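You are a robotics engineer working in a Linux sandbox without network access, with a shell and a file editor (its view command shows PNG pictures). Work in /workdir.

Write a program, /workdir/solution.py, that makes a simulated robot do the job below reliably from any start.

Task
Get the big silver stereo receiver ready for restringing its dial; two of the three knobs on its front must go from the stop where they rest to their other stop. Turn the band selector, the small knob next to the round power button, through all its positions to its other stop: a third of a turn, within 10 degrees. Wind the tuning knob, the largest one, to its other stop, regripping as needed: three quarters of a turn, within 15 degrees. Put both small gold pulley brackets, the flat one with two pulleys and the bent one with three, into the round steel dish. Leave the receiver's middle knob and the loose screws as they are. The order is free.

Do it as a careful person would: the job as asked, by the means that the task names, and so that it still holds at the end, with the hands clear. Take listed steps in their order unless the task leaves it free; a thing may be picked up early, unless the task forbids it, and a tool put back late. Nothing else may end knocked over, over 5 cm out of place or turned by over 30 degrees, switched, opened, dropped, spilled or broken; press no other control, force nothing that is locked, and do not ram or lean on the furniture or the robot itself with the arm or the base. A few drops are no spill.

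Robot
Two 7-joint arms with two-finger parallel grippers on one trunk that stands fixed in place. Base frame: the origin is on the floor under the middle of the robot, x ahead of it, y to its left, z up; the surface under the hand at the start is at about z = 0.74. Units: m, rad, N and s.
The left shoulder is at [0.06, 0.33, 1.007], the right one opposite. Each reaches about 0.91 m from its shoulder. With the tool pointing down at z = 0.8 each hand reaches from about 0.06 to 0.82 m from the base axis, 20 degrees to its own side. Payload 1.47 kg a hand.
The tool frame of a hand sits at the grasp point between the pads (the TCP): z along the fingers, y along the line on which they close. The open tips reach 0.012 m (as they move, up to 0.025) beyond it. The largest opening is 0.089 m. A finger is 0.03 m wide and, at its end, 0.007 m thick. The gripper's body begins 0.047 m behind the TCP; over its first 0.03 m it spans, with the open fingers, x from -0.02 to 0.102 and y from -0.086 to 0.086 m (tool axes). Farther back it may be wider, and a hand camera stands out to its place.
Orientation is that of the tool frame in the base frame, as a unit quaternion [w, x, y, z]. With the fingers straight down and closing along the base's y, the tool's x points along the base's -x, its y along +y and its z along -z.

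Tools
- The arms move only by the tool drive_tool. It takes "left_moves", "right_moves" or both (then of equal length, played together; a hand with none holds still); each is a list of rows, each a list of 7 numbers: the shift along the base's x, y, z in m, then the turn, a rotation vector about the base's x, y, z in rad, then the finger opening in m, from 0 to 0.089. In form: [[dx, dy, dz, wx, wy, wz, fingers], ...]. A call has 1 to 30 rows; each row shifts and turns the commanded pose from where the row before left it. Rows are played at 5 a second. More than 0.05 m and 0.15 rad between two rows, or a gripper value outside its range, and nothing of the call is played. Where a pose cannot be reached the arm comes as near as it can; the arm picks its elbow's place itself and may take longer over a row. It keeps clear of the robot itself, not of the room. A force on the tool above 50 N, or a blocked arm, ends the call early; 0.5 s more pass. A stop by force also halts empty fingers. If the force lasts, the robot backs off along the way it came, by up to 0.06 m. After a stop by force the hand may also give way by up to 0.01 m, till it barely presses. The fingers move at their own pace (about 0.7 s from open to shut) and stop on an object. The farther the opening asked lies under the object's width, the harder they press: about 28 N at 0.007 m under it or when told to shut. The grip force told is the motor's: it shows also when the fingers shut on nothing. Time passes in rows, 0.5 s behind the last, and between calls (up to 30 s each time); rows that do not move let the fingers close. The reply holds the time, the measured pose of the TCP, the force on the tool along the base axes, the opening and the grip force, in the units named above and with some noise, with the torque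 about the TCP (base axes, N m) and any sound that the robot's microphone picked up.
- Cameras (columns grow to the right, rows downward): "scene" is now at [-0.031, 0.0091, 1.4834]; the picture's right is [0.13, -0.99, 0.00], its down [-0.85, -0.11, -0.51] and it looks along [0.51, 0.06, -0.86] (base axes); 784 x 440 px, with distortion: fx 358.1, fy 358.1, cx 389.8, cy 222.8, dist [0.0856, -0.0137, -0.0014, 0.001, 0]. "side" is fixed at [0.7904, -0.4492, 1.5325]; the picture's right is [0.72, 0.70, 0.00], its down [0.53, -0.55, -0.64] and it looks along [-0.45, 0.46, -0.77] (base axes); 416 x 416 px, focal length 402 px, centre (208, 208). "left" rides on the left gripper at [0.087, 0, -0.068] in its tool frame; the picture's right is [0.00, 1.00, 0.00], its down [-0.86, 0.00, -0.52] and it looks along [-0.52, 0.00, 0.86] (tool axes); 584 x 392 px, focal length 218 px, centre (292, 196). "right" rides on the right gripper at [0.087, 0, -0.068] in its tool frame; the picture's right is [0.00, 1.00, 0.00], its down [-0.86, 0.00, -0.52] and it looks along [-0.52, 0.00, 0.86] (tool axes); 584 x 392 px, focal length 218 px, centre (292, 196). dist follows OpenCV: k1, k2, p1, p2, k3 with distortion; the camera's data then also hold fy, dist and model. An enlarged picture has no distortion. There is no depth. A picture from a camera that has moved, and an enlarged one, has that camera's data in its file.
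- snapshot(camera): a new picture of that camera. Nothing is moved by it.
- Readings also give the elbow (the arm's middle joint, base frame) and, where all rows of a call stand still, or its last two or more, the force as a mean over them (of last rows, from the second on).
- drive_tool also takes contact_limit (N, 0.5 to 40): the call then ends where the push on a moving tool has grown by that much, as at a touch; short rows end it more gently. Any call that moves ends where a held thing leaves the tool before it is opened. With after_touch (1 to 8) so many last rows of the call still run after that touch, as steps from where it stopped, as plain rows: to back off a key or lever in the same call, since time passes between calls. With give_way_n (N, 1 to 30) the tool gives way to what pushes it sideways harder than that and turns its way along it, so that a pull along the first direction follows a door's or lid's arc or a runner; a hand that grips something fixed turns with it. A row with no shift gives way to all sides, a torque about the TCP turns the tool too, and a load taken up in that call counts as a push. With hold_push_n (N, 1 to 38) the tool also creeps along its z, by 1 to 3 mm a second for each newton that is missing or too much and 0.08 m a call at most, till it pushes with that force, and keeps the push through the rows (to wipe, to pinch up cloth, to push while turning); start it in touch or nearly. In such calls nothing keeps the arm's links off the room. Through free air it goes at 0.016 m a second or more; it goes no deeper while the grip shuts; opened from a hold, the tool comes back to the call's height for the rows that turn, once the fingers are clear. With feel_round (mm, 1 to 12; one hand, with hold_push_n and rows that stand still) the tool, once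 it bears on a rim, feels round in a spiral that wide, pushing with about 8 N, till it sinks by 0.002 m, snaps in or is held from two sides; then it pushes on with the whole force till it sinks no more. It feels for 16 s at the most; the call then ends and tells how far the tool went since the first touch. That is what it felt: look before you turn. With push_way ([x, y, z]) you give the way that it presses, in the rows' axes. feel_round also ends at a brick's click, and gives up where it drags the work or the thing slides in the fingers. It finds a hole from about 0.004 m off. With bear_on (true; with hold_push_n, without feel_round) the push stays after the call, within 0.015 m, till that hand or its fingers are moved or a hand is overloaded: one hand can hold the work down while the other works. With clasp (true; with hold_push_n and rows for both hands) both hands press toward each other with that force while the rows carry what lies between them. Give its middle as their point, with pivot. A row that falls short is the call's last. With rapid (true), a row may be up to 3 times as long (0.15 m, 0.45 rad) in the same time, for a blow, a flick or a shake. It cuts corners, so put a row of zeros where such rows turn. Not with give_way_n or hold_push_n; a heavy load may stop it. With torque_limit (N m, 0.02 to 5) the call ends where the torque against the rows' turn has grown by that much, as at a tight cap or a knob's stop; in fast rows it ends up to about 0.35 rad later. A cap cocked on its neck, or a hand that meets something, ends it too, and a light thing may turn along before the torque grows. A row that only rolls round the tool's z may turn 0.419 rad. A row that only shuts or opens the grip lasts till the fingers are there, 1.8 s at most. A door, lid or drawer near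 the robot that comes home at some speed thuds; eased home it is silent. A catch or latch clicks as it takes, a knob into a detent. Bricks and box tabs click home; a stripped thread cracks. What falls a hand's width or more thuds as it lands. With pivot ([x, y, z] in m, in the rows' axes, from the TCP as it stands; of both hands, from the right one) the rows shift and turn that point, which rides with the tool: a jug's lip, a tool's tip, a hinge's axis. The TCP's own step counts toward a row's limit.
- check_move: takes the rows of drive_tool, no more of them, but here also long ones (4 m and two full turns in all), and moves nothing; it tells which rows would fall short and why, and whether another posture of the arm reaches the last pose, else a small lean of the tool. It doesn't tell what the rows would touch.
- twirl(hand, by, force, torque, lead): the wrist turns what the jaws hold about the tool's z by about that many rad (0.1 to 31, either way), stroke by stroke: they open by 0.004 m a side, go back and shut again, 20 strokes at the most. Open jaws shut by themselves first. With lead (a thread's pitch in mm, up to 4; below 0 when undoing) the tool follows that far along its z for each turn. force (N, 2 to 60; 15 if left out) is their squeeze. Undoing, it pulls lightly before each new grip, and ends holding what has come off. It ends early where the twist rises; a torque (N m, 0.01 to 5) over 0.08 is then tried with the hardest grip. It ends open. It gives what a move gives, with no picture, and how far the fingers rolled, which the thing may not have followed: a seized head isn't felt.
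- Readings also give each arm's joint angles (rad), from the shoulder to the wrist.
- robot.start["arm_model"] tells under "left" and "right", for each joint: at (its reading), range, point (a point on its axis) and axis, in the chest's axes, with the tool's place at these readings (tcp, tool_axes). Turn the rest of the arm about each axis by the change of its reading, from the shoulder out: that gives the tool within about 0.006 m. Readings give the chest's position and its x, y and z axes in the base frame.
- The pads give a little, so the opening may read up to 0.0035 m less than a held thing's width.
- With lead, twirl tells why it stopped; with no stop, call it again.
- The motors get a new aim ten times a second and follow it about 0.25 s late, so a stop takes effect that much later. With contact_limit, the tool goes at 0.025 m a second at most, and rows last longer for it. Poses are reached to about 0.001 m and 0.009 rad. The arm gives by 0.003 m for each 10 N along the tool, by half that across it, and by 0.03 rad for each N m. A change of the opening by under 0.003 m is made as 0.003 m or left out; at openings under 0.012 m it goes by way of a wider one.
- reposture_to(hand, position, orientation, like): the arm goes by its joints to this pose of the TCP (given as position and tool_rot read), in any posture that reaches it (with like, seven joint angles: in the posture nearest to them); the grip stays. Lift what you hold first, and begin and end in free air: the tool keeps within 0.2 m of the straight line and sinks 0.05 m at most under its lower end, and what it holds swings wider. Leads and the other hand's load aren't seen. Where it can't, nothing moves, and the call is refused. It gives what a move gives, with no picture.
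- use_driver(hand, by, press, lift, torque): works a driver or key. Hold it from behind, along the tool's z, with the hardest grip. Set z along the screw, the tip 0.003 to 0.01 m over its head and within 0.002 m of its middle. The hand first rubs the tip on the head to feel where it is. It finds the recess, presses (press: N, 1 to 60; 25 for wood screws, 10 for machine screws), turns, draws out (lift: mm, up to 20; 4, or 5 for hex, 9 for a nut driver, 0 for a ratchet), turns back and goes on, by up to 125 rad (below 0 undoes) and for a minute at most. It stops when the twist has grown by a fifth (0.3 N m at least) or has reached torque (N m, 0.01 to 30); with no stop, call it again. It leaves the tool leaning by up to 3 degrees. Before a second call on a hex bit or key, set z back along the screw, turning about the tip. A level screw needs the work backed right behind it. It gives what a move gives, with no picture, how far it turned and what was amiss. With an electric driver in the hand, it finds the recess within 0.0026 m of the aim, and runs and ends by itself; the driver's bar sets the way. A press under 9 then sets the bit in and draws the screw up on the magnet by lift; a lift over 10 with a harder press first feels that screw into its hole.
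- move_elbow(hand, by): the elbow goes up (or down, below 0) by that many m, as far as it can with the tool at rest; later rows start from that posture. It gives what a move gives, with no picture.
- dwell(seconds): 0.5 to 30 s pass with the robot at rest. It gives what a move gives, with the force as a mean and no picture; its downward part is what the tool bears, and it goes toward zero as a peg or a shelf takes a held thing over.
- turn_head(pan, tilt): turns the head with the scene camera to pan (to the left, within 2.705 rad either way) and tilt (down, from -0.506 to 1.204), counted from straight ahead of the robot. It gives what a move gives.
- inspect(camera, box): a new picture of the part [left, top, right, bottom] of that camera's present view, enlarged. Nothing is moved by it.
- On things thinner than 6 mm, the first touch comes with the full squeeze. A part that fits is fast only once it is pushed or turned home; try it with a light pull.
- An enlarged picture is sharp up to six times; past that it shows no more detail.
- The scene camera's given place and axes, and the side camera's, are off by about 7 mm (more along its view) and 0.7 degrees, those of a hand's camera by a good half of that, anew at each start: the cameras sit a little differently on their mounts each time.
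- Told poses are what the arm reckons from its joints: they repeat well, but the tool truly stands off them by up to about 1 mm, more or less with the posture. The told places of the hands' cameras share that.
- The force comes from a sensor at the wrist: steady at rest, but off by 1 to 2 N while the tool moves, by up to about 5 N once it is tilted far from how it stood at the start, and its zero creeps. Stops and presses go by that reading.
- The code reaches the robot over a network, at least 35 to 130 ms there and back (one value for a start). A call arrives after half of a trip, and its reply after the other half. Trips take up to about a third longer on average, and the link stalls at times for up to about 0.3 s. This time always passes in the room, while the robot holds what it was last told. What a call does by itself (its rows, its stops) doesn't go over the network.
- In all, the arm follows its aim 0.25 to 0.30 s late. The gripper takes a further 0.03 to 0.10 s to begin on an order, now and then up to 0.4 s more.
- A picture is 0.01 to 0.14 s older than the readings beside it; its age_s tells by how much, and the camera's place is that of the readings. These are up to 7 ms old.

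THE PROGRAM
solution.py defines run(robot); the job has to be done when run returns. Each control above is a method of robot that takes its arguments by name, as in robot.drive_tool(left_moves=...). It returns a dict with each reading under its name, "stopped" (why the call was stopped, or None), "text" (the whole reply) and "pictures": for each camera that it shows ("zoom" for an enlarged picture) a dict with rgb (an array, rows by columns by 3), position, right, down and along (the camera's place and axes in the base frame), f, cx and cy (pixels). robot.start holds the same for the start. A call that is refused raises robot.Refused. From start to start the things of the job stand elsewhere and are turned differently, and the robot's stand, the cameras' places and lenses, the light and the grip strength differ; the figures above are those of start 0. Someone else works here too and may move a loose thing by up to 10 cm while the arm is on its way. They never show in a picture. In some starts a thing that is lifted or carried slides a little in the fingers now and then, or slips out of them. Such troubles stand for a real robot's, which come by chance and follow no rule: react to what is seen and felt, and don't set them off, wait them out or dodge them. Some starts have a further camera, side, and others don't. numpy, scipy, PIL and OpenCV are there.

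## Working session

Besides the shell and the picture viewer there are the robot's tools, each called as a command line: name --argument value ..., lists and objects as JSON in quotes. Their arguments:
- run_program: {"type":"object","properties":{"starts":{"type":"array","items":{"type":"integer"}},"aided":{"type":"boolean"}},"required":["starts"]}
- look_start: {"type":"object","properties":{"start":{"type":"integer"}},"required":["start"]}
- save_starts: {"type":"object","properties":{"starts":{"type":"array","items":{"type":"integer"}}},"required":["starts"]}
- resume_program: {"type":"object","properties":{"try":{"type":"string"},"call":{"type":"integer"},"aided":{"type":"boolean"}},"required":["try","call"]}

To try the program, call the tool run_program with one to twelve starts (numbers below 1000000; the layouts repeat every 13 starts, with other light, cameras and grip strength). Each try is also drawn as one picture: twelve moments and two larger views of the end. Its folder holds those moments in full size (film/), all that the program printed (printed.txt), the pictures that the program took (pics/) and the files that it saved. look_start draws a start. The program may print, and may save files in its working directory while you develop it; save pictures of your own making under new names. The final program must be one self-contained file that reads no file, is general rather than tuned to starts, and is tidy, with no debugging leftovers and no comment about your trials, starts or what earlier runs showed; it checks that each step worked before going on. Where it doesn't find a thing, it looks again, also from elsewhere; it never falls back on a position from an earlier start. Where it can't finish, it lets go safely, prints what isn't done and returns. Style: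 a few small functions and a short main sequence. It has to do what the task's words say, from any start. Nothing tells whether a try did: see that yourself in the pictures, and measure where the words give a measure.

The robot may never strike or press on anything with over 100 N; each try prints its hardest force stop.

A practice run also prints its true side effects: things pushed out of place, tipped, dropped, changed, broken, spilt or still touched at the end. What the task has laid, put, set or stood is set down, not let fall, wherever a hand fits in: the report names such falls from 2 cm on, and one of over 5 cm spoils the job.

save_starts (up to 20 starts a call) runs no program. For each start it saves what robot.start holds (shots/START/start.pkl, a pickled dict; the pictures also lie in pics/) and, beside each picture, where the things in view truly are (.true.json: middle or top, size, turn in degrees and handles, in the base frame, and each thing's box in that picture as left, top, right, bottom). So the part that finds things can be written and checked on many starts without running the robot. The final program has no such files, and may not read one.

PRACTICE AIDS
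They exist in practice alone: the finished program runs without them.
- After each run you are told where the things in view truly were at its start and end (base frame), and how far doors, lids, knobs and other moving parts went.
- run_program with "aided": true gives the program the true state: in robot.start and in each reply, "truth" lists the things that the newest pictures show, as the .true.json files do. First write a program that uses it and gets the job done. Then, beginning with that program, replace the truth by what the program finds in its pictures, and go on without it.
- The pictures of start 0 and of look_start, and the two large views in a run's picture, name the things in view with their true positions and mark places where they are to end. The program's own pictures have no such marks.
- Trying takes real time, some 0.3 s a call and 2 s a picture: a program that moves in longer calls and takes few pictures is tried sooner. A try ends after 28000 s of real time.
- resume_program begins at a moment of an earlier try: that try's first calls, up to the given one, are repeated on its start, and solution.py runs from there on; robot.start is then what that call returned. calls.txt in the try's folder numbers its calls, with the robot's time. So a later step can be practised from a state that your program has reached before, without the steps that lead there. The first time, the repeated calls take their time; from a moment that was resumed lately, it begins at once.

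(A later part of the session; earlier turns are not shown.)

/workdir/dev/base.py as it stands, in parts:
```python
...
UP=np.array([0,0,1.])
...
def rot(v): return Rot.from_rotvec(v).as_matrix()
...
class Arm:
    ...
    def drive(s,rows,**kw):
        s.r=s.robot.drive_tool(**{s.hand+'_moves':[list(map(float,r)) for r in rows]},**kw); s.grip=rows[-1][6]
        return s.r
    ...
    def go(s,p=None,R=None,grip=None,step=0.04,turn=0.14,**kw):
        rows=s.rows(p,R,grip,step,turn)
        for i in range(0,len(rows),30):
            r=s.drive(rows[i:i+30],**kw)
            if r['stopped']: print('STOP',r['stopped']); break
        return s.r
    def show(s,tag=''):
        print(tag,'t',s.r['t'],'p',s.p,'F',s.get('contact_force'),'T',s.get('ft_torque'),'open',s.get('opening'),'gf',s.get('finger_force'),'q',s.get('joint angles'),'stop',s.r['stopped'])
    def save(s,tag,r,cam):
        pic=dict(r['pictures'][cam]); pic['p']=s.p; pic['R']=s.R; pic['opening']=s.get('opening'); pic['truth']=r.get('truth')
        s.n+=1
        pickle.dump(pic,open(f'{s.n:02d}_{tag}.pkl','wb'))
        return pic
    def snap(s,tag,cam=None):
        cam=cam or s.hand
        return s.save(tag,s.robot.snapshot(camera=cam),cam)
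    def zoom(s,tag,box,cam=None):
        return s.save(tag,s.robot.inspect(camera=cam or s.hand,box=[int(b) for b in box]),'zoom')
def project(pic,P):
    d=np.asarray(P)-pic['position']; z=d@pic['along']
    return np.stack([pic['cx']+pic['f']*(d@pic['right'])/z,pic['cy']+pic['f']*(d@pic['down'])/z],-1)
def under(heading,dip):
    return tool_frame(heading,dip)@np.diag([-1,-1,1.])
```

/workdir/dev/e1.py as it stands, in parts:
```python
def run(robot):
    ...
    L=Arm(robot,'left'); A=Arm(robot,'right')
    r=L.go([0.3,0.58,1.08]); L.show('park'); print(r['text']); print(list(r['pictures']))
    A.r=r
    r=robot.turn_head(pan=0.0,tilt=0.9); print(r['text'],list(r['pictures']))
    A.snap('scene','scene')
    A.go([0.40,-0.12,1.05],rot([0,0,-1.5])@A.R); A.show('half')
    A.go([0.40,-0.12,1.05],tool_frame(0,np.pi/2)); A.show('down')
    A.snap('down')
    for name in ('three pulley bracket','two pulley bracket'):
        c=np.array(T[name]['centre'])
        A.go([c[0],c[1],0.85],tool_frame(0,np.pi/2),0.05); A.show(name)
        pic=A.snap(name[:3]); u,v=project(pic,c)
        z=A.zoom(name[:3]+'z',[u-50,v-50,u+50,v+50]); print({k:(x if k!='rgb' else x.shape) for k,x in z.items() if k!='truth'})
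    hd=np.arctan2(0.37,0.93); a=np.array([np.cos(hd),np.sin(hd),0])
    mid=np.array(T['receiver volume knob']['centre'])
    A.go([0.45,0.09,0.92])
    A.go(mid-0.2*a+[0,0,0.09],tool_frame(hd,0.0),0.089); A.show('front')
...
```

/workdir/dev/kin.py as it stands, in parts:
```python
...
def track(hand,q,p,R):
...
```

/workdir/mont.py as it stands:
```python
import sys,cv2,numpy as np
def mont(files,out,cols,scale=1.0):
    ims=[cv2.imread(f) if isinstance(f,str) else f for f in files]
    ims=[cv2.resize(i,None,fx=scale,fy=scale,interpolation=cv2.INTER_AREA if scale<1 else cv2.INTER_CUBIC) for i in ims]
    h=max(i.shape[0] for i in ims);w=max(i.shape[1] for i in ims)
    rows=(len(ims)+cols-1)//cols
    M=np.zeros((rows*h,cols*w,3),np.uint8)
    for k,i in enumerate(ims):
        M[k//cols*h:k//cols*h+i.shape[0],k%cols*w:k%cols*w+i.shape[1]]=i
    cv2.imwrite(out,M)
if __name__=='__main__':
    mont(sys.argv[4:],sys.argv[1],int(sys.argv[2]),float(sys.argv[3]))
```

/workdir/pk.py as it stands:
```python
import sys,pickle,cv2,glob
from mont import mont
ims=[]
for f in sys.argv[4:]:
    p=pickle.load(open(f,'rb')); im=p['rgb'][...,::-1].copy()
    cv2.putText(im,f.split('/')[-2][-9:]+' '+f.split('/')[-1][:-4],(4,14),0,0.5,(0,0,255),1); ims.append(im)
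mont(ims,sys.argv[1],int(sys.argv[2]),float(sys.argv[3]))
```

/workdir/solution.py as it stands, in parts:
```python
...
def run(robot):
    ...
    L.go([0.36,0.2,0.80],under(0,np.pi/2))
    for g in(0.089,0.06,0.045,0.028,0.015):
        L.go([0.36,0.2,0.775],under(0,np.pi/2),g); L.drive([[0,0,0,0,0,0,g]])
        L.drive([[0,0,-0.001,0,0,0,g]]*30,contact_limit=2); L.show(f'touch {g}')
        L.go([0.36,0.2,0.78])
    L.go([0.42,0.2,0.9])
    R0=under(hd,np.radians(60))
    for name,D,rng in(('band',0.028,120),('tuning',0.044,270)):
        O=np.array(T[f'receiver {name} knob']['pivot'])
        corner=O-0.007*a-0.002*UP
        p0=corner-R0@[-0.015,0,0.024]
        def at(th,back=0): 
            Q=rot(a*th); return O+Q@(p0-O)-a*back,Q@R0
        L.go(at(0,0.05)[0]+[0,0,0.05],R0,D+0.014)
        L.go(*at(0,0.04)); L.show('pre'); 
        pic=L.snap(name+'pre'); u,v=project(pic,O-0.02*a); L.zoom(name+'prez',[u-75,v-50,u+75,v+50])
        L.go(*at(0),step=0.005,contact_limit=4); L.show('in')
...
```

View /workdir/v/a.png

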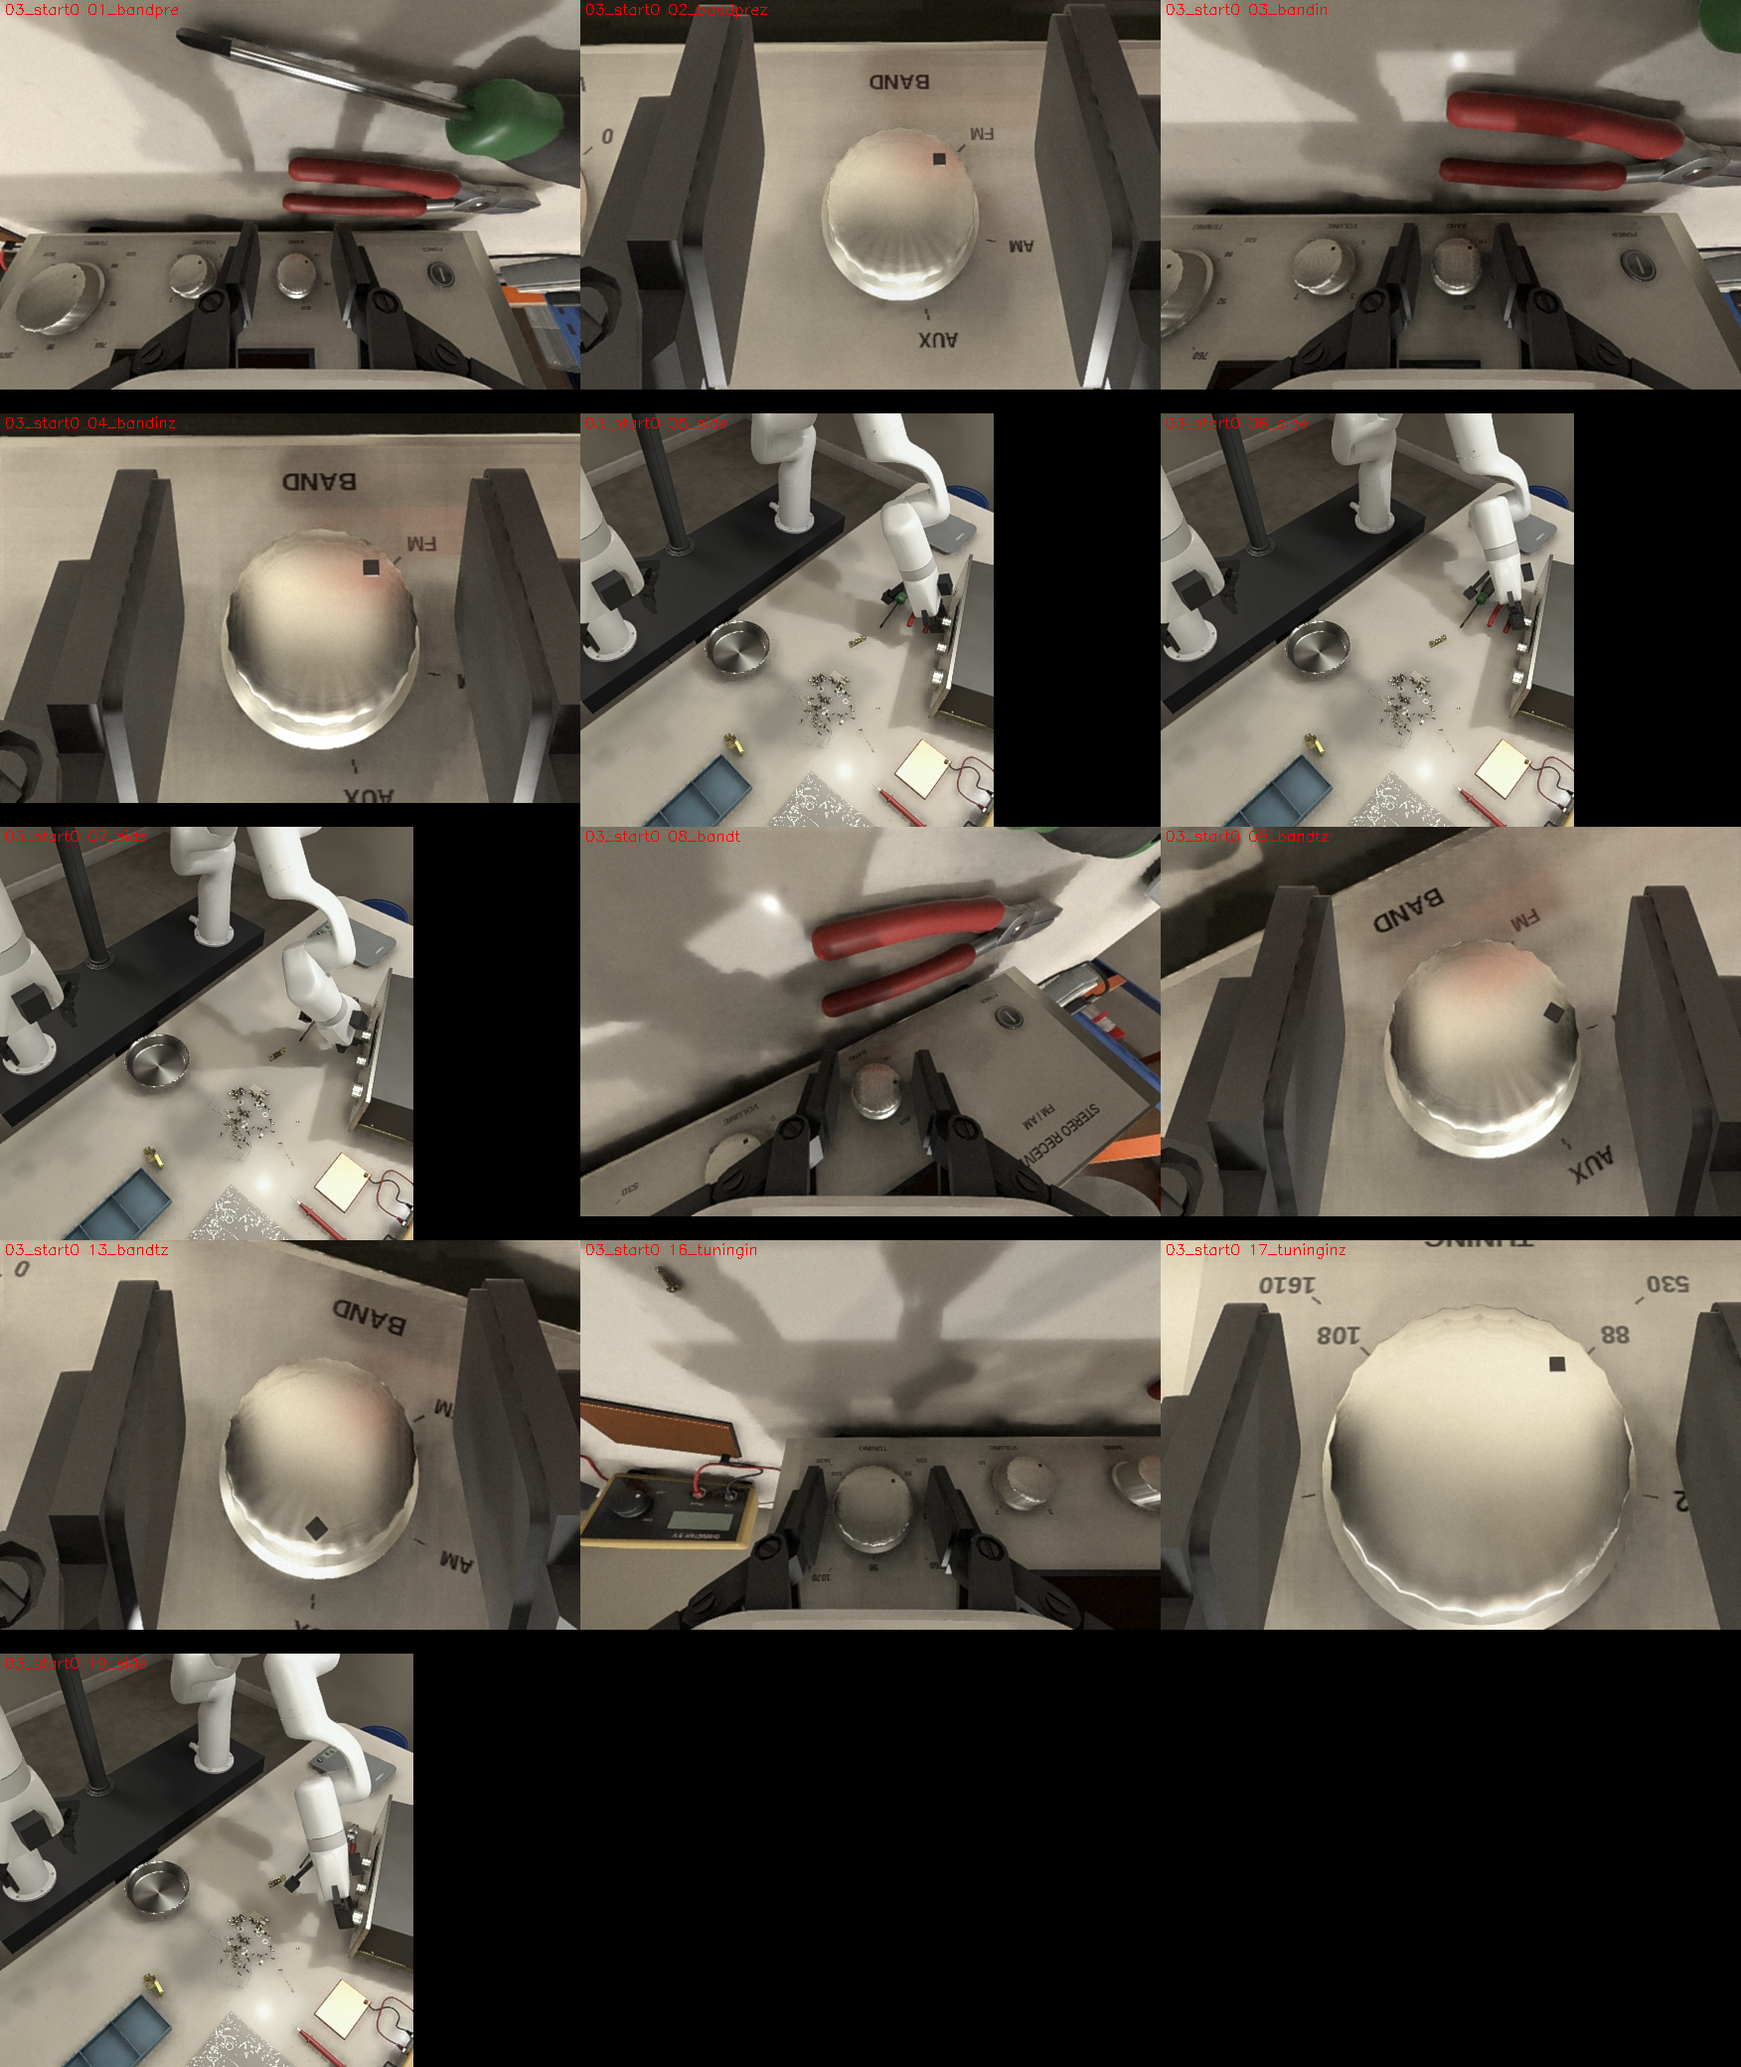

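```bash
cd /workdir; cat > camchk.py <<'E'
import pickle,glob,numpy as np
from scipy.spatial.transform import Rotation as Rot
np.set_printoptions(precision=4,suppress=True,linewidth=200)
for f in sorted(glob.glob('runs/00[23]_start0/*.pkl')):
    c=pickle.load(open(f,'rb'))
    if abs(c['f']-218.2)>1: continue
    print(f[5:8],f[16:],c['R'].T@(c['position']-c['p']),(c['position']-c['p']-c['R']@[0.0865,0,-0.0672])*1000,c['R'].T@c['along'])
for s in range(20):
    st=pickle.load(open(f'shots/{s}/start.pkl','rb'))
    print(s,st['left_tool_rot'],st['right_tool_rot'],st['left_joint angles'])
E
python3 camchk.py
```

```text
002 02_down.pkl [ 0.0878  0.     -0.0675] [ 1.3047 -0.0047  0.2834] [-0.5166  0.0016  0.8561]
002 03_thr.pkl [ 0.0878 -0.0002 -0.0671] [ 1.3     0.1614 -0.1   ] [-0.5178  0.0009  0.8556]
002 05_two.pkl [ 0.0874 -0.0001 -0.0676] [0.8658 0.0658 0.3733] [-0.5163 -0.      0.8564]
002 07_front.pkl [ 0.0859  0.0002 -0.066 ] [ 1.2069  0.263  -0.5898] [-0.5179  0.0003  0.8555]
002 09_band.pkl [ 0.0863  0.0004 -0.0662] [ 0.843  -0.1248 -0.6333] [-0.5178  0.0001  0.8555]
002 12_tuning.pkl [ 0.0866  0.0003 -0.0663] [ 0.8642  0.0505 -0.3843] [-0.5175  0.0007  0.8558]
002 15_shut.pkl [ 0.0872  0.0005 -0.0668] [ 0.9316 -0.1424  0.0089] [-0.5169  0.001   0.8561]
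003 01_bandpre.pkl [ 0.0864  0.0011 -0.0671] [-0.2979  1.0514 -0.0497] [-0.5163  0.0012  0.8563]
003 03_bandin.pkl [ 0.0866  0.0005 -0.0673] [-0.2825  0.3855  0.0535] [-0.5173  0.0015  0.8559]
003 08_bandt.pkl [ 0.0866  0.0005 -0.0672] [-0.2152  0.345   0.2265] [-0.5174 -0.0007  0.8558]
003 10_bandt.pkl [ 0.0863  0.0005 -0.0671] [0.066  0.4699 0.2036] [-0.5166  0.0005  0.8562]
003 12_bandt.pkl [ 0.0864  0.0007 -0.0675] [-0.3623  0.7068  0.1127] [-0.5186 -0.0005  0.855 ]
003 14_tuningpre.pkl [ 0.0871  0.0012 -0.0672] [-0.889   0.9095 -0.2626] [-0.5155 -0.0003  0.8569]
003 16_tuningin.pkl [ 0.0863  0.0003 -0.0676] [-0.1539  0.3064  0.3951] [-0.5172  0.0003  0.8559]
003 21_tuningt.pkl [ 0.0866  0.0003 -0.0672] [-0.1885  0.248   0.1186] [-0.5159 -0.0014  0.8567]
003 23_tuningt.pkl [ 0.0864  0.0005 -0.0673] [-0.1032  0.3306  0.3572] [-0.5157  0.0001  0.8568]
003 25_tuningt.pkl [ 0.0864  0.     -0.067 ] [ 0.1481  0.1415 -0.1374] [-0.5164  0.0023  0.8563]
003 27_tuningt.pkl [ 0.0863  0.0009 -0.0672] [-0.1251  0.7941  0.522 ] [-0.5163 -0.0007  0.8563]
003 29_tuningt.pkl [ 0.0864  0.0005 -0.067 ] [-0.0567  0.5702  0.0458] [-0.5167  0.0004  0.8562]
003 31_tuningt.pkl [ 0.0863  0.0004 -0.0674] [-0.1275  0.4041  0.1653] [-0.5166  0.0012  0.8562]
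0 [0.0, -0.001, 1.0, -0.001] [0.0, 0.0, 1.0, 0.0] [0.63, -0.445, -0.278, 2.149, -0.117, 1.422, -2.745]
1 [0.0, 0.0, 1.0, 0.0] [0.0, 0.0, 1.0, 0.0] [0.702, -0.188, -0.223, 2.068, -0.044, 1.255, -2.646]
2 [0.0, 0.0, 1.0, 0.0] [0.0, -0.001, 1.0, 0.0] [0.627, -0.431, -0.265, 2.073, -0.11, 1.487, -2.749]
3 [0.001, 0.002, 1.0, 0.0] [0.0, 0.0, 1.0, 0.0] [0.649, -0.417, -0.286, 2.222, -0.119, 1.321, -2.73]
4 [0.0, 0.0, 1.0, 0.0] [0.0, 0.0, 1.0, 0.0] [1.225, -0.579, -0.675, 2.051, -0.349, 1.564, -2.505]
5 [0.0, 0.0, 1.0, 0.0] [0.0, 0.0, 1.0, 0.0] [1.382, -0.442, -0.988, 2.166, -0.386, 1.253, -2.574]
6 [0.0, 0.0, 1.0, 0.0] [0.0, -0.001, 1.0, -0.001] [1.337, -0.538, -0.969, 2.19, -0.452, 1.304, -2.573]
7 [0.0, 0.0, 1.0, 0.0] [0.0, 0.0, 1.0, 0.0] [-0.689, -0.255, -0.056, 2.196, -0.014, 1.201, 2.403]
8 [-0.001, -0.001, 1.0, 0.001] [0.0, 0.0, 1.0, 0.0] [1.211, -0.353, -0.836, 2.009, -0.265, 1.382, -2.683]
9 [-0.001, 0.001, 1.0, -0.001] [0.0, 0.0, 1.0, 0.0] [-0.956, -0.269, 0.134, 2.098, 0.037, 1.312, 2.306]
10 [-0.001, 0.002, 1.0, 0.001] [0.001, 0.001, 1.0, 0.0] [0.641, -0.436, -0.288, 2.225, -0.124, 1.339, -2.737]
11 [0.0, 0.0, 1.0, 0.001] [0.0, 0.0, 1.0, 0.0] [1.03, -0.335, -0.541, 2.059, -0.176, 1.375, -2.594]
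12 [0.0, 0.0, 1.0, 0.0] [0.001, 0.0, 1.0, 0.0] [0.648, -0.374, -0.257, 2.032, -0.093, 1.47, -2.724]
13 [0.0, 0.0, 1.0, 0.0] [0.0, 0.0, 1.0, 0.0] [0.66, -0.344, -0.253, 2.032, -0.086, 1.443, -2.71]
14 [0.0, 0.0, 1.0, 0.0] [-0.001, 0.0, 1.0, 0.001] [0.654, -0.398, -0.283, 2.199, -0.112, 1.33, -2.723]
15 [0.0, 0.0, 1.0, 0.0] [0.001, 0.002, 1.0, 0.001] [-1.023, -0.265, 0.119, 2.143, 0.031, 1.262, 2.224]
16 [0.0, 0.0, 1.0, 0.0] [0.0, 0.0, 1.0, 0.0] [1.07, -0.579, -0.586, 2.096, -0.307, 1.546, -2.571]
17 [0.001, 0.001, 1.0, 0.0] [0.0, 0.0, 1.0, 0.0] [-1.084, -0.515, 0.771, 2.079, 0.354, 1.456, 2.716]
18 [0.0, 0.001, 1.0, 0.0] [0.002, 0.002, 1.0, 0.0] [1.185, -0.246, -0.648, 2.0, -0.152, 1.342, -2.555]
19 [0.001, 0.0, 1.0, 0.0] [-0.001, 0.001, 1.0, 0.0] [1.471, -0.695, -0.803, 2.049, -0.482, 1.611, -2.363]
```

```bash
cd /workdir; python3 - <<'E'
import sys; sys.path.insert(0,'dev')
from kin import *
for hand,p,R in(('left',[0.26,0.50,1.02],under(1.2,np.pi/2)),('left',[0.45,0.25,1.02],under(0.38,1.2)),('right',[0.26,-0.5,1.02],under(-2.2,np.pi/2)),('right',[0.30,-0.45,1.02],under(-np.pi/2,np.pi/2))):
    q=st['arm_model'][hand]['at']
    q,s,pts=track(hand,q,np.array(p),R); print(hand,q.round(2),s,pts[3])
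E
cat > dev/e3.py <<'E'
def run(robot):
    L=Arm(robot,'left'); A=Arm(robot,'right')
    def quat(R): x,y,z,w=Rot.from_matrix(R).as_quat(); return [float(v) for v in(w,x,y,z)]
    def post(arm,p,R,like):
        arm.r=robot.reposture_to(hand=arm.hand,position=list(map(float,p)),orientation=quat(R),like=like); arm.show('post')
    post(L,[0.28,0.48,1.02],under(1.2,np.pi/2),[-0.6,-0.5,0,2.3,0,1.35,-2.55])
    post(A,[0.28,-0.48,1.02],under(-1.2,np.pi/2),[-0.6,-0.5,0,2.3,0,1.35,-2.55])
    L.r=A.r=robot.turn_head(pan=0.0,tilt=0.92)
    pic=A.snap('scene','scene')
    T={t['name']:t for t in robot.start['truth']}; T.update({t['name']:t for t in pic['truth']})
    uv=project(pic,[[0.78,0.0,0.74],[0.28,0,0.74]]); h=uv[1,1]-uv[0,1]; 
    A.zoom('sceneL',[390-h*1.6,uv[0,1],392+h*0.18,uv[1,1]],'scene'); A.zoom('sceneR',[390-h*0.3,uv[0,1],392+h*1.48,uv[1,1]],'scene')
    L.zoom('fingL',[170,170,414,334]); A.zoom('fingR',[170,170,414,334])
    hd=np.radians(22); a=np.array([np.cos(hd),np.sin(hd),0]); r=np.array([a[1],-a[0],0])
    O=np.array(T['receiver band knob']['pivot']); W=O+0.058*r+0.065*UP
    cam=np.array([0.0865,0,-0.0672]); al=np.array([-0.517,0,0.856])
    L.go([0.42,0.28,1.03],under(hd,1.2))
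    for k,(dist,dh,dip,roll) in enumerate([(0.26,0,60,0),(0.18,0.4,60,0),(0.18,-0.3,60,0),(0.2,0,60,0.6),(0.2,0,60,-0.6),(0.2,0,85,0)]):
        R=under(hd+dh,np.radians(dip)); R=rot(R@al*roll)@R
        look=rot(R[:,1]*0.1)@R@al
        L.go(W-dist*look-R@cam,R); L.drive([[0,0,0,0,0,0,L.grip]]); L.show(f'win{k}')
        u,v=project(L.snap('w') if k==0 else robot.snapshot(camera='left')['pictures']['left'],W); s=218*0.1/dist
        L.zoom(f'win{k}',[u-s,v-s*0.8,u+s,v+s*0.8])
    L.zoom('fingL',[170,170,414,334])
    R0=under(hd,np.radians(64))
    for name,D in(('band',0.030,),('tuning',0.047)):
        O=np.array(T[f'receiver {name} knob']['pivot'])
        p0=O-0.007*a-0.002*UP-R0@[-0.015,0,0.024]
        L.go(p0-0.02*a+0.06*UP,R0,D+0.016)
        L.go(p0-0.02*a); L.show('pre')
        pic=L.snap(name+'pre'); u,v=project(pic,O-0.02*a); L.zoom(name+'prez',[u-75,v-50,u+75,v+50])
        L.go(p0-0.02*a+0.06*UP)
    L.go([0.42,0.28,1.03],under(hd,1.2)); L.go([0.28,0.48,1.02],under(1.2,np.pi/2))
    A.go([0.42,-0.1,1.0],under(-0.2,np.pi/2)); A.snap('survey'); A.zoom('fingR',[170,170,414,334])
    for name,dy in (('three pulley bracket',0),('two pulley bracket',90)):
        c=np.array(T[name]['centre']); 
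        A.go([c[0],c[1],0.92],under(-0.5,np.pi/2),0.089); A.snap(name[:3]+'hi'); A.zoom(name[:3]+'hiz',[172,60,412,221])
        yaw=np.radians(T[name]['yaw']+dy); yaw=(yaw+1.6+np.pi/2)%np.pi-1.6-np.pi/2
        A.go([c[0],c[1],0.92],under(yaw,np.pi/2),0.045)
        A.go([c[0],c[1],0.83]); A.show(name)
        pic=A.snap(name[:3]); u,v=project(pic,c); A.zoom(name[:3]+'z',[u-75,v-50,u+75,v+50])
        A.go([c[0],c[1],0.92]); A.go(None,under(-0.5,np.pi/2))
    c=np.array(T['steel parts dish']['centre'])
    A.go([c[0],c[1],0.92],under(-0.8,np.pi/2),0.02); A.snap('dishhi')
    A.go([c[0],c[1],0.82]); A.snap('dish'); A.snap('scened','scene')
    A.go([c[0]+0.07,c[1]+0.07,0.82]); A.snap('dishoff')
    A.go([c[0]-0.07,c[1]+0.07,0.82]); A.snap('dishoff')
    A.go([c[0],c[1],0.95])
    pickle.dump(T,open('truth.pk','wb'))
E
cat dev/base.py dev/e3.py > solution.py
```

```text
left [ 0.01 -0.9  -0.49  2.5  -0.38  1.48 -2.22] 0.11577456990025628 [-0.1397  0.3566  1.2262]
left [ 0.47 -0.49 -0.13  2.45 -0.38  0.94 -2.23] 0.102325750335964 [-0.0201  0.3783  1.2896]
right [ 0.08 -0.92 -0.53  2.5  -0.42  1.5  -1.17] 0.11630692228265854 [-0.144  -0.3723  1.2197]
right [ 0.3  -0.89 -0.53  2.49 -0.41  1.48 -1.58] 0.11481504824410997 [-0.123  -0.415   1.2259]
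```

run_program --starts '[3,7]' --aided true

```text
start 3: the program ran to its end; ended at 72 s after 77 calls; force stops 0; side effects: none; picture: runs/004_start3/film.png
truly, at the start (base frame, m): receiver band knob middle [0.638, 0.196, 0.79], turned to 0.0 degrees (shut 0.0, open 120.0); receiver tuning knob middle [0.703, 0.033, 0.804], turned to 0.0 degrees (shut 0.0, open 270.0); three pulley bracket middle [0.666, -0.2, 0.753], turned 57.0 degrees; steel parts dish middle [0.297, 0.096, 0.761], turned -57.0 degrees; two pulley bracket middle [0.529, 0.055, 0.746], turned 39.0 degrees; cross screwdriver middle [0.505, 0.21, 0.755], turned -82.0 degrees; snapped dial cord middle [0.547, -0.196, 0.751]; dial pointer carriage middle [0.538, -0.071, 0.747], turned -86.0 degrees; receiver power button middle [0.602, 0.305, 0.79], slid to -0.0 (shut 0.0, open 0.002); snapped dial cord middle [0.6, -0.198, 0.748]; dial cord pulley middle [0.526, 0.041, 0.749], turned to -0.0 degrees (shut 0.0, open 360.0); pliers middle [0.572, 0.253, 0.748], turned 105.0 degrees; dial cord pulley middle [0.523, 0.077, 0.749], turned to -0.0 degrees (shut 0.0, open 360.0); dial cord pulley middle [0.671, -0.207, 0.756], turned to -0.0 degrees (shut 0.0, open 360.0); receiver volume knob middle [0.668, 0.121, 0.79], turned to 0.0 degrees (shut 0.0, open 270.0); parts scale tare button middle [0.314, 0.495, 0.759], slid to -0.0 (shut 0.0, open 0.002)
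truly, at the end (base frame, m): receiver band knob middle [0.638, 0.196, 0.79], turned to 0.0 degrees (shut 0.0, open 120.0); receiver tuning knob middle [0.703, 0.033, 0.804], turned to 0.0 degrees (shut 0.0, open 270.0); three pulley bracket middle [0.666, -0.2, 0.753], turned 57.0 degrees; steel parts dish middle [0.297, 0.096, 0.761], turned -57.0 degrees; two pulley bracket middle [0.529, 0.055, 0.746], turned 39.0 degrees; parts scale tare button middle [0.314, 0.495, 0.759], slid to -0.0 (shut 0.0, open 0.002); parts scale middle [0.4, 0.55, 0.749], turned -90.0 degrees; dial cord pulley middle [0.523, 0.077, 0.749], turned to -0.0 degrees (shut 0.0, open 360.0); dial cord pulley middle [0.526, 0.041, 0.749], turned to -0.0 degrees (shut 0.0, open 360.0); cross screwdriver middle [0.505, 0.21, 0.755], turned -82.0 degrees; dial pointer carriage middle [0.538, -0.071, 0.747], turned -86.0 degrees; pliers middle [0.572, 0.253, 0.748], turned 105.0 degrees; receiver power button middle [0.602, 0.305, 0.79], slid to -0.0 (shut 0.0, open 0.002); receiver volume knob middle [0.668, 0.121, 0.79], turned to 0.0 degrees (shut 0.0, open 270.0); snapped dial cord middle [0.547, -0.196, 0.751]; 6 mm pan head screw middle [0.645, -0.072, 0.742], turned 125.0 degrees
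truly, parts that move: receiver band knob turns from 0 (shut) to 120 (open) degrees: 0 at the start, 0 to 0 on the way, 0 at the end; receiver tuning knob turns from 0 (shut) to 270 (open) degrees: 0 at the start, 0 to 0 on the way, 0 at the end; receiver power button slides from 0 (shut) to 2 (open) mm: -0 at the start, -0 to -0 on the way, -0 at the end; dial cord pulley turns from 0 (shut) to 360 (open) degrees: -0 at the start, -0 to -0 on the way, -0 at the end; dial cord pulley turns from 0 (shut) to 360 (open) degrees: -0 at the start, -0 to -0 on the way, -0 at the end; dial cord pulley turns from 0 (shut) to 360 (open) degrees: -0 at the start, -0 to -0 on the way, -0 at the end; receiver volume knob turns from 0 (shut) to 270 (open) degrees: 0 at the start, 0 to 0 on the way, 0 at the end; parts scale tare button slides from 0 (shut) to 2 (open) mm: -0 at the start, -0 to -0 on the way, -0 at the end
post t 2.0 p [0.2793 0.4799 1.02  ] F [-0.1  0.  -0.1] T [ 0.   -0.01  0.  ] open 0.0888 gf 0.0 q [-0.347 -0.761 -0.187  2.51  -0.126  1.389 -2.4  ] stop None
post t 4.2 p [ 0.2795 -0.4801  1.0202] F [ 0.  -0.4 -0.1] T [ 0.06  0.   -0.01] open 0.0888 gf 0.1 q [-0.368 -0.761 -0.169  2.512 -0.119  1.386 -2.414] stop None
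win0 t 11.7 p [0.5701 0.1059 0.9871] F [0.3 0.6 0.3] T [-0.08  0.05 -0.02] open 0.0888 gf 0.0 q [-0.04   0.093  0.597  2.014 -0.654  0.831 -1.812] stop None
win1 t 14.9 p [0.6397 0.1162 0.9431] F [1.1 0.7 0.1] T [-0.09  0.15  0.04] open 0.0888 gf 0.1 q [ 0.11   0.466  0.499  1.63  -0.831  1.121 -1.422] stop None
win2 t 17.9 p [0.6281 0.1422 0.9419] F [-0.1  0.5  0. ] T [-0.06 -0.02 -0.02] open 0.0888 gf 0.1 q [-0.229  0.236  0.611  2.037 -0.719  0.527 -2.159] stop None
win3 t 20.7 p [0.6239 0.0908 0.9451] F [1.3 1.  0.4] T [-0.14  0.17  0.06] open 0.0888 gf 0.0 q [ 0.182  0.52   0.56   1.588 -0.983  1.286 -2.129] stop None
win4 t 24.3 p [0.5984 0.1538 0.944 ] F [-0.4  0.6 -0.3] T [-0.07 -0.08 -0.04] open 0.0888 gf 0.1 q [-0.188  0.075  0.466  2.286 -0.796  0.187 -1.309] stop None
win5 t 27.4 p [0.6592 0.1423 0.9682] F [ 0.   0.  -0.2] T [0.01 0.   0.01] open 0.0888 gf 0.0 q [-0.141  0.581  0.653  1.37  -0.424  1.251 -2.211] stop None
pre t 30.4 p [0.5986 0.1796 0.8027] F [0.1 0.5 0.1] T [-0.07  0.02 -0.02] open 0.0464 gf 0.0 q [-0.082  0.435  0.407  2.105 -1.08   0.494 -1.557] stop None
pre t 34.5 p [0.6632 0.0176 0.8177] F [0.3 0.4 0.5] T [-0.07  0.05  0.  ] open 0.0632 gf 0.0 q [ 0.229  0.778  0.445  1.511 -0.956  0.84  -1.6  ] stop None
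three pulley bracket t 50.9 p [ 0.666  -0.1999  0.829 ] F [-0.3  0.1 -0.4] T [-0.01 -0.04  0.  ] open 0.0452 gf 0.1 q [ 0.236  0.649 -0.03   1.534  0.021  0.958 -0.796] stop None
two pulley bracket t 60.5 p [0.5291 0.0562 0.8308] F [ 0.  -0.2 -0.2] T [ 0.03 -0.01  0.  ] open 0.0448 gf 0.0 q [ 0.464  0.621  0.276  1.6   -0.192  0.944 -1.452] stop None

start 7: the program ran to its end; ended at 71 s after 77 calls; force stops 0; side effects: none; picture: runs/004_start7/film.png
truly, at the start (base frame, m): receiver band knob middle [0.688, 0.196, 0.79], turned to 0.0 degrees (shut 0.0, open 120.0); receiver tuning knob middle [0.753, 0.033, 0.804], turned to 0.0 degrees (shut 0.0, open 270.0); three pulley bracket middle [0.614, -0.315, 0.753], turned 121.0 degrees; steel parts dish middle [0.341, -0.055, 0.761], turned -60.0 degrees; two pulley bracket middle [0.584, 0.048, 0.746], turned -162.0 degrees; parts scale tare button middle [0.364, 0.495, 0.759], slid to -0.0 (shut 0.0, open 0.002); parts scale middle [0.45, 0.55, 0.749], turned -90.0 degrees; snapped dial cord middle [0.597, -0.196, 0.751]; dial pointer carriage middle [0.588, -0.071, 0.747], turned -86.0 degrees; dial cord pulley middle [0.623, -0.313, 0.756], turned to -0.0 degrees (shut 0.0, open 360.0); stereo receiver plug middle [0.73, 0.7, 0.788], turned -90.0 degrees; stereo receiver cord middle [0.72, 0.576, 0.753]
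truly, at the end (base frame, m): receiver band knob middle [0.688, 0.196, 0.79], turned to 0.0 degrees (shut 0.0, open 120.0); receiver tuning knob middle [0.753, 0.033, 0.804], turned to 0.0 degrees (shut 0.0, open 270.0); three pulley bracket middle [0.614, -0.315, 0.753], turned 121.0 degrees; steel parts dish middle [0.341, -0.055, 0.761], turned -60.0 degrees; two pulley bracket middle [0.584, 0.048, 0.746], turned -162.0 degrees; parts scale tare button middle [0.364, 0.495, 0.759], slid to -0.0 (shut 0.0, open 0.002); dial pointer carriage middle [0.588, -0.071, 0.747], turned -86.0 degrees; dial cord pulley middle [0.581, 0.026, 0.749], turned to -0.0 degrees (shut 0.0, open 360.0); parts scale middle [0.45, 0.55, 0.749], turned -90.0 degrees; dial cord pulley middle [0.592, 0.061, 0.749], turned to -0.0 degrees (shut 0.0, open 360.0); snapped dial cord middle [0.597, -0.196, 0.751]; cross screwdriver middle [0.555, 0.21, 0.755], turned -82.0 degrees; 6 mm pan head screw middle [0.695, -0.072, 0.742], turned 125.0 degrees; dial cord pulley middle [0.623, -0.313, 0.756], turned to -0.0 degrees (shut 0.0, open 360.0); receiver volume knob middle [0.718, 0.121, 0.79], turned to 0.0 degrees (shut 0.0, open 270.0)
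truly, parts that move: receiver band knob turns from 0 (shut) to 120 (open) degrees: 0 at the start, 0 to 0 on the way, 0 at the end; receiver tuning knob turns from 0 (shut) to 270 (open) degrees: 0 at the start, 0 to 0 on the way, 0 at the end; parts scale tare button slides from 0 (shut) to 2 (open) mm: -0 at the start, -0 to -0 on the way, -0 at the end; dial cord pulley turns from 0 (shut) to 360 (open) degrees: -0 at the start, -0 to -0 on the way, -0 at the end; receiver power button slides from 0 (shut) to 2 (open) mm: -0 at the start, -0 to -0 on the way, -0 at the end; receiver volume knob turns from 0 (shut) to 270 (open) degrees: 0 at the start, 0 to 0 on the way, 0 at the end; receiver rod aerial turns from 0 (shut) to 90 (open) degrees: -0 at the start, -0 to -0 on the way, -0 at the end; ohmmeter knob turns from 0 (shut) to 90 (open) degrees: 0 at the start, 0 to 0 on the way, 0 at the end
post t 6.1 p [0.2796 0.4796 1.02  ] F [ 0.3 -0.3  0.2] T [0.05 0.05 0.  ] open 0.0887 gf 0.0 q [-0.36  -0.764 -0.173  2.515 -0.124  1.384 -2.403] stop None
post t 8.9 p [ 0.2797 -0.4797  1.0206] F [ 0.3  0.3 -0.2] T [-0.05  0.05  0.  ] open 0.0887 gf 0.1 q [-0.361 -0.763 -0.173  2.513 -0.12   1.386 -2.407] stop None
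win0 t 16.6 p [0.6197 0.1041 0.9876] F [ 1.1 -0.1  1.4] T [-0.04  0.24  0.04] open 0.0887 gf 0.2 q [ 0.012  0.248  0.534  1.836 -0.716  0.873 -1.831] stop None
win1 t 18.9 p [0.6901 0.1173 0.9422] F [ 1.1 -0.2  0.8] T [-0.01  0.18  0.08] open 0.0887 gf 0.0 q [ 0.182  0.607  0.408  1.407 -0.82   1.148 -1.51 ] stop None
win2 t 21.4 p [0.678  0.1417 0.9431] F [0.7 0.1 0.9] T [-0.02  0.16  0.01] open 0.0887 gf 0.0 q [-0.171  0.387  0.562  1.84  -0.763  0.592 -2.18 ] stop None
win3 t 23.9 p [0.6734 0.0915 0.9445] F [ 1.2 -0.1  0.7] T [-0.05  0.18  0.1 ] open 0.0887 gf 0.0 q [ 0.26   0.656  0.461  1.361 -0.986  1.311 -2.222] stop None
win4 t 27.3 p [0.6488 0.1535 0.9443] F [ 1.3 -0.1  1.2] T [0.02 0.26 0.03] open 0.0887 gf 0.1 q [-0.134  0.225  0.403  2.107 -0.805  0.229 -1.356] stop None
win5 t 30.1 p [0.7091 0.1412 0.9682] F [ 0.4  0.5 -0.1] T [-0.07  0.07 -0.01] open 0.0887 gf 0.0 q [-0.03   0.798  0.625  1.011 -0.503  1.395 -2.258] stop None
pre t 32.9 p [0.6485 0.1802 0.8027] F [ 0.8 -0.4  0.8] T [0.04 0.16 0.05] open 0.0462 gf 0.1 q [-0.077  0.557  0.4    1.925 -1.038  0.541 -1.653] stop None
pre t 36.9 p [0.7138 0.0177 0.8186] F [1.1 0.3 0.7] T [-0.07  0.21  0.02] open 0.0632 gf 0.0 q [ 0.26   0.925  0.426  1.25  -0.915  0.909 -1.731] stop None
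three pulley bracket t 51.5 p [ 0.6143 -0.3147  0.8301] F [0.4 0.2 0.2] T [-0.04  0.06  0.  ] open 0.0449 gf 0.1 q [-0.021  0.443  0.054  1.862 -0.031  0.84  -2.068] stop None
two pulley bracket t 59.9 p [0.5837 0.048  0.8302] F [0.1 0.4 0.4] T [-0.05  0.    0.  ] open 0.0452 gf 0.1 q [ 0.504  0.749  0.171  1.37  -0.134  1.033 -1.192] stop None
```

```bash
cd /workdir; D=runs/004_start3; ls $D | tr '\n' ' '; python3 pk.py v/a.png 4 0.75 $D/0[2-5]*.pkl $D/{07,08,10,12,15,18,19,21,23,25,27,28,29,31}*.pkl  runs/004_start7/{23,27}*.pkl
```

```text
01_fingL.pkl 01_scene.pkl 02_sceneL.pkl 02_w.pkl 03_sceneR.pkl 03_win0.pkl 04_fingR.pkl 04_win1.pkl 05_survey.pkl 05_win2.pkl 06_fingR.pkl 06_win3.pkl 07_thrhi.pkl 07_win4.pkl 08_thrhiz.pkl 08_win5.pkl 09_fingL.pkl 09_thr.pkl 10_bandpre.pkl 10_thrz.pkl 11_bandprez.pkl 11_twohi.pkl 12_tuningpre.pkl 12_twohiz.pkl 13_tuningprez.pkl 13_two.pkl 14_twoz.pkl 15_dishhi.pkl 16_dish.pkl 17_scened.pkl 18_dishoff.pkl 19_dishoff.pkl calls.txt film film.png pics printed.txt solution.py truth.pk Traceback (most recent call last):
  File "/workdir/pk.py", line 5, in <module>
    p=pickle.load(open(f,'rb')); im=p['rgb'][...,::-1].copy()
                  ~~~~^^^^^^^^
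FileNotFoundError: [Errno 2] No such file or directory: 'runs/004_start3/21*.pkl'
```

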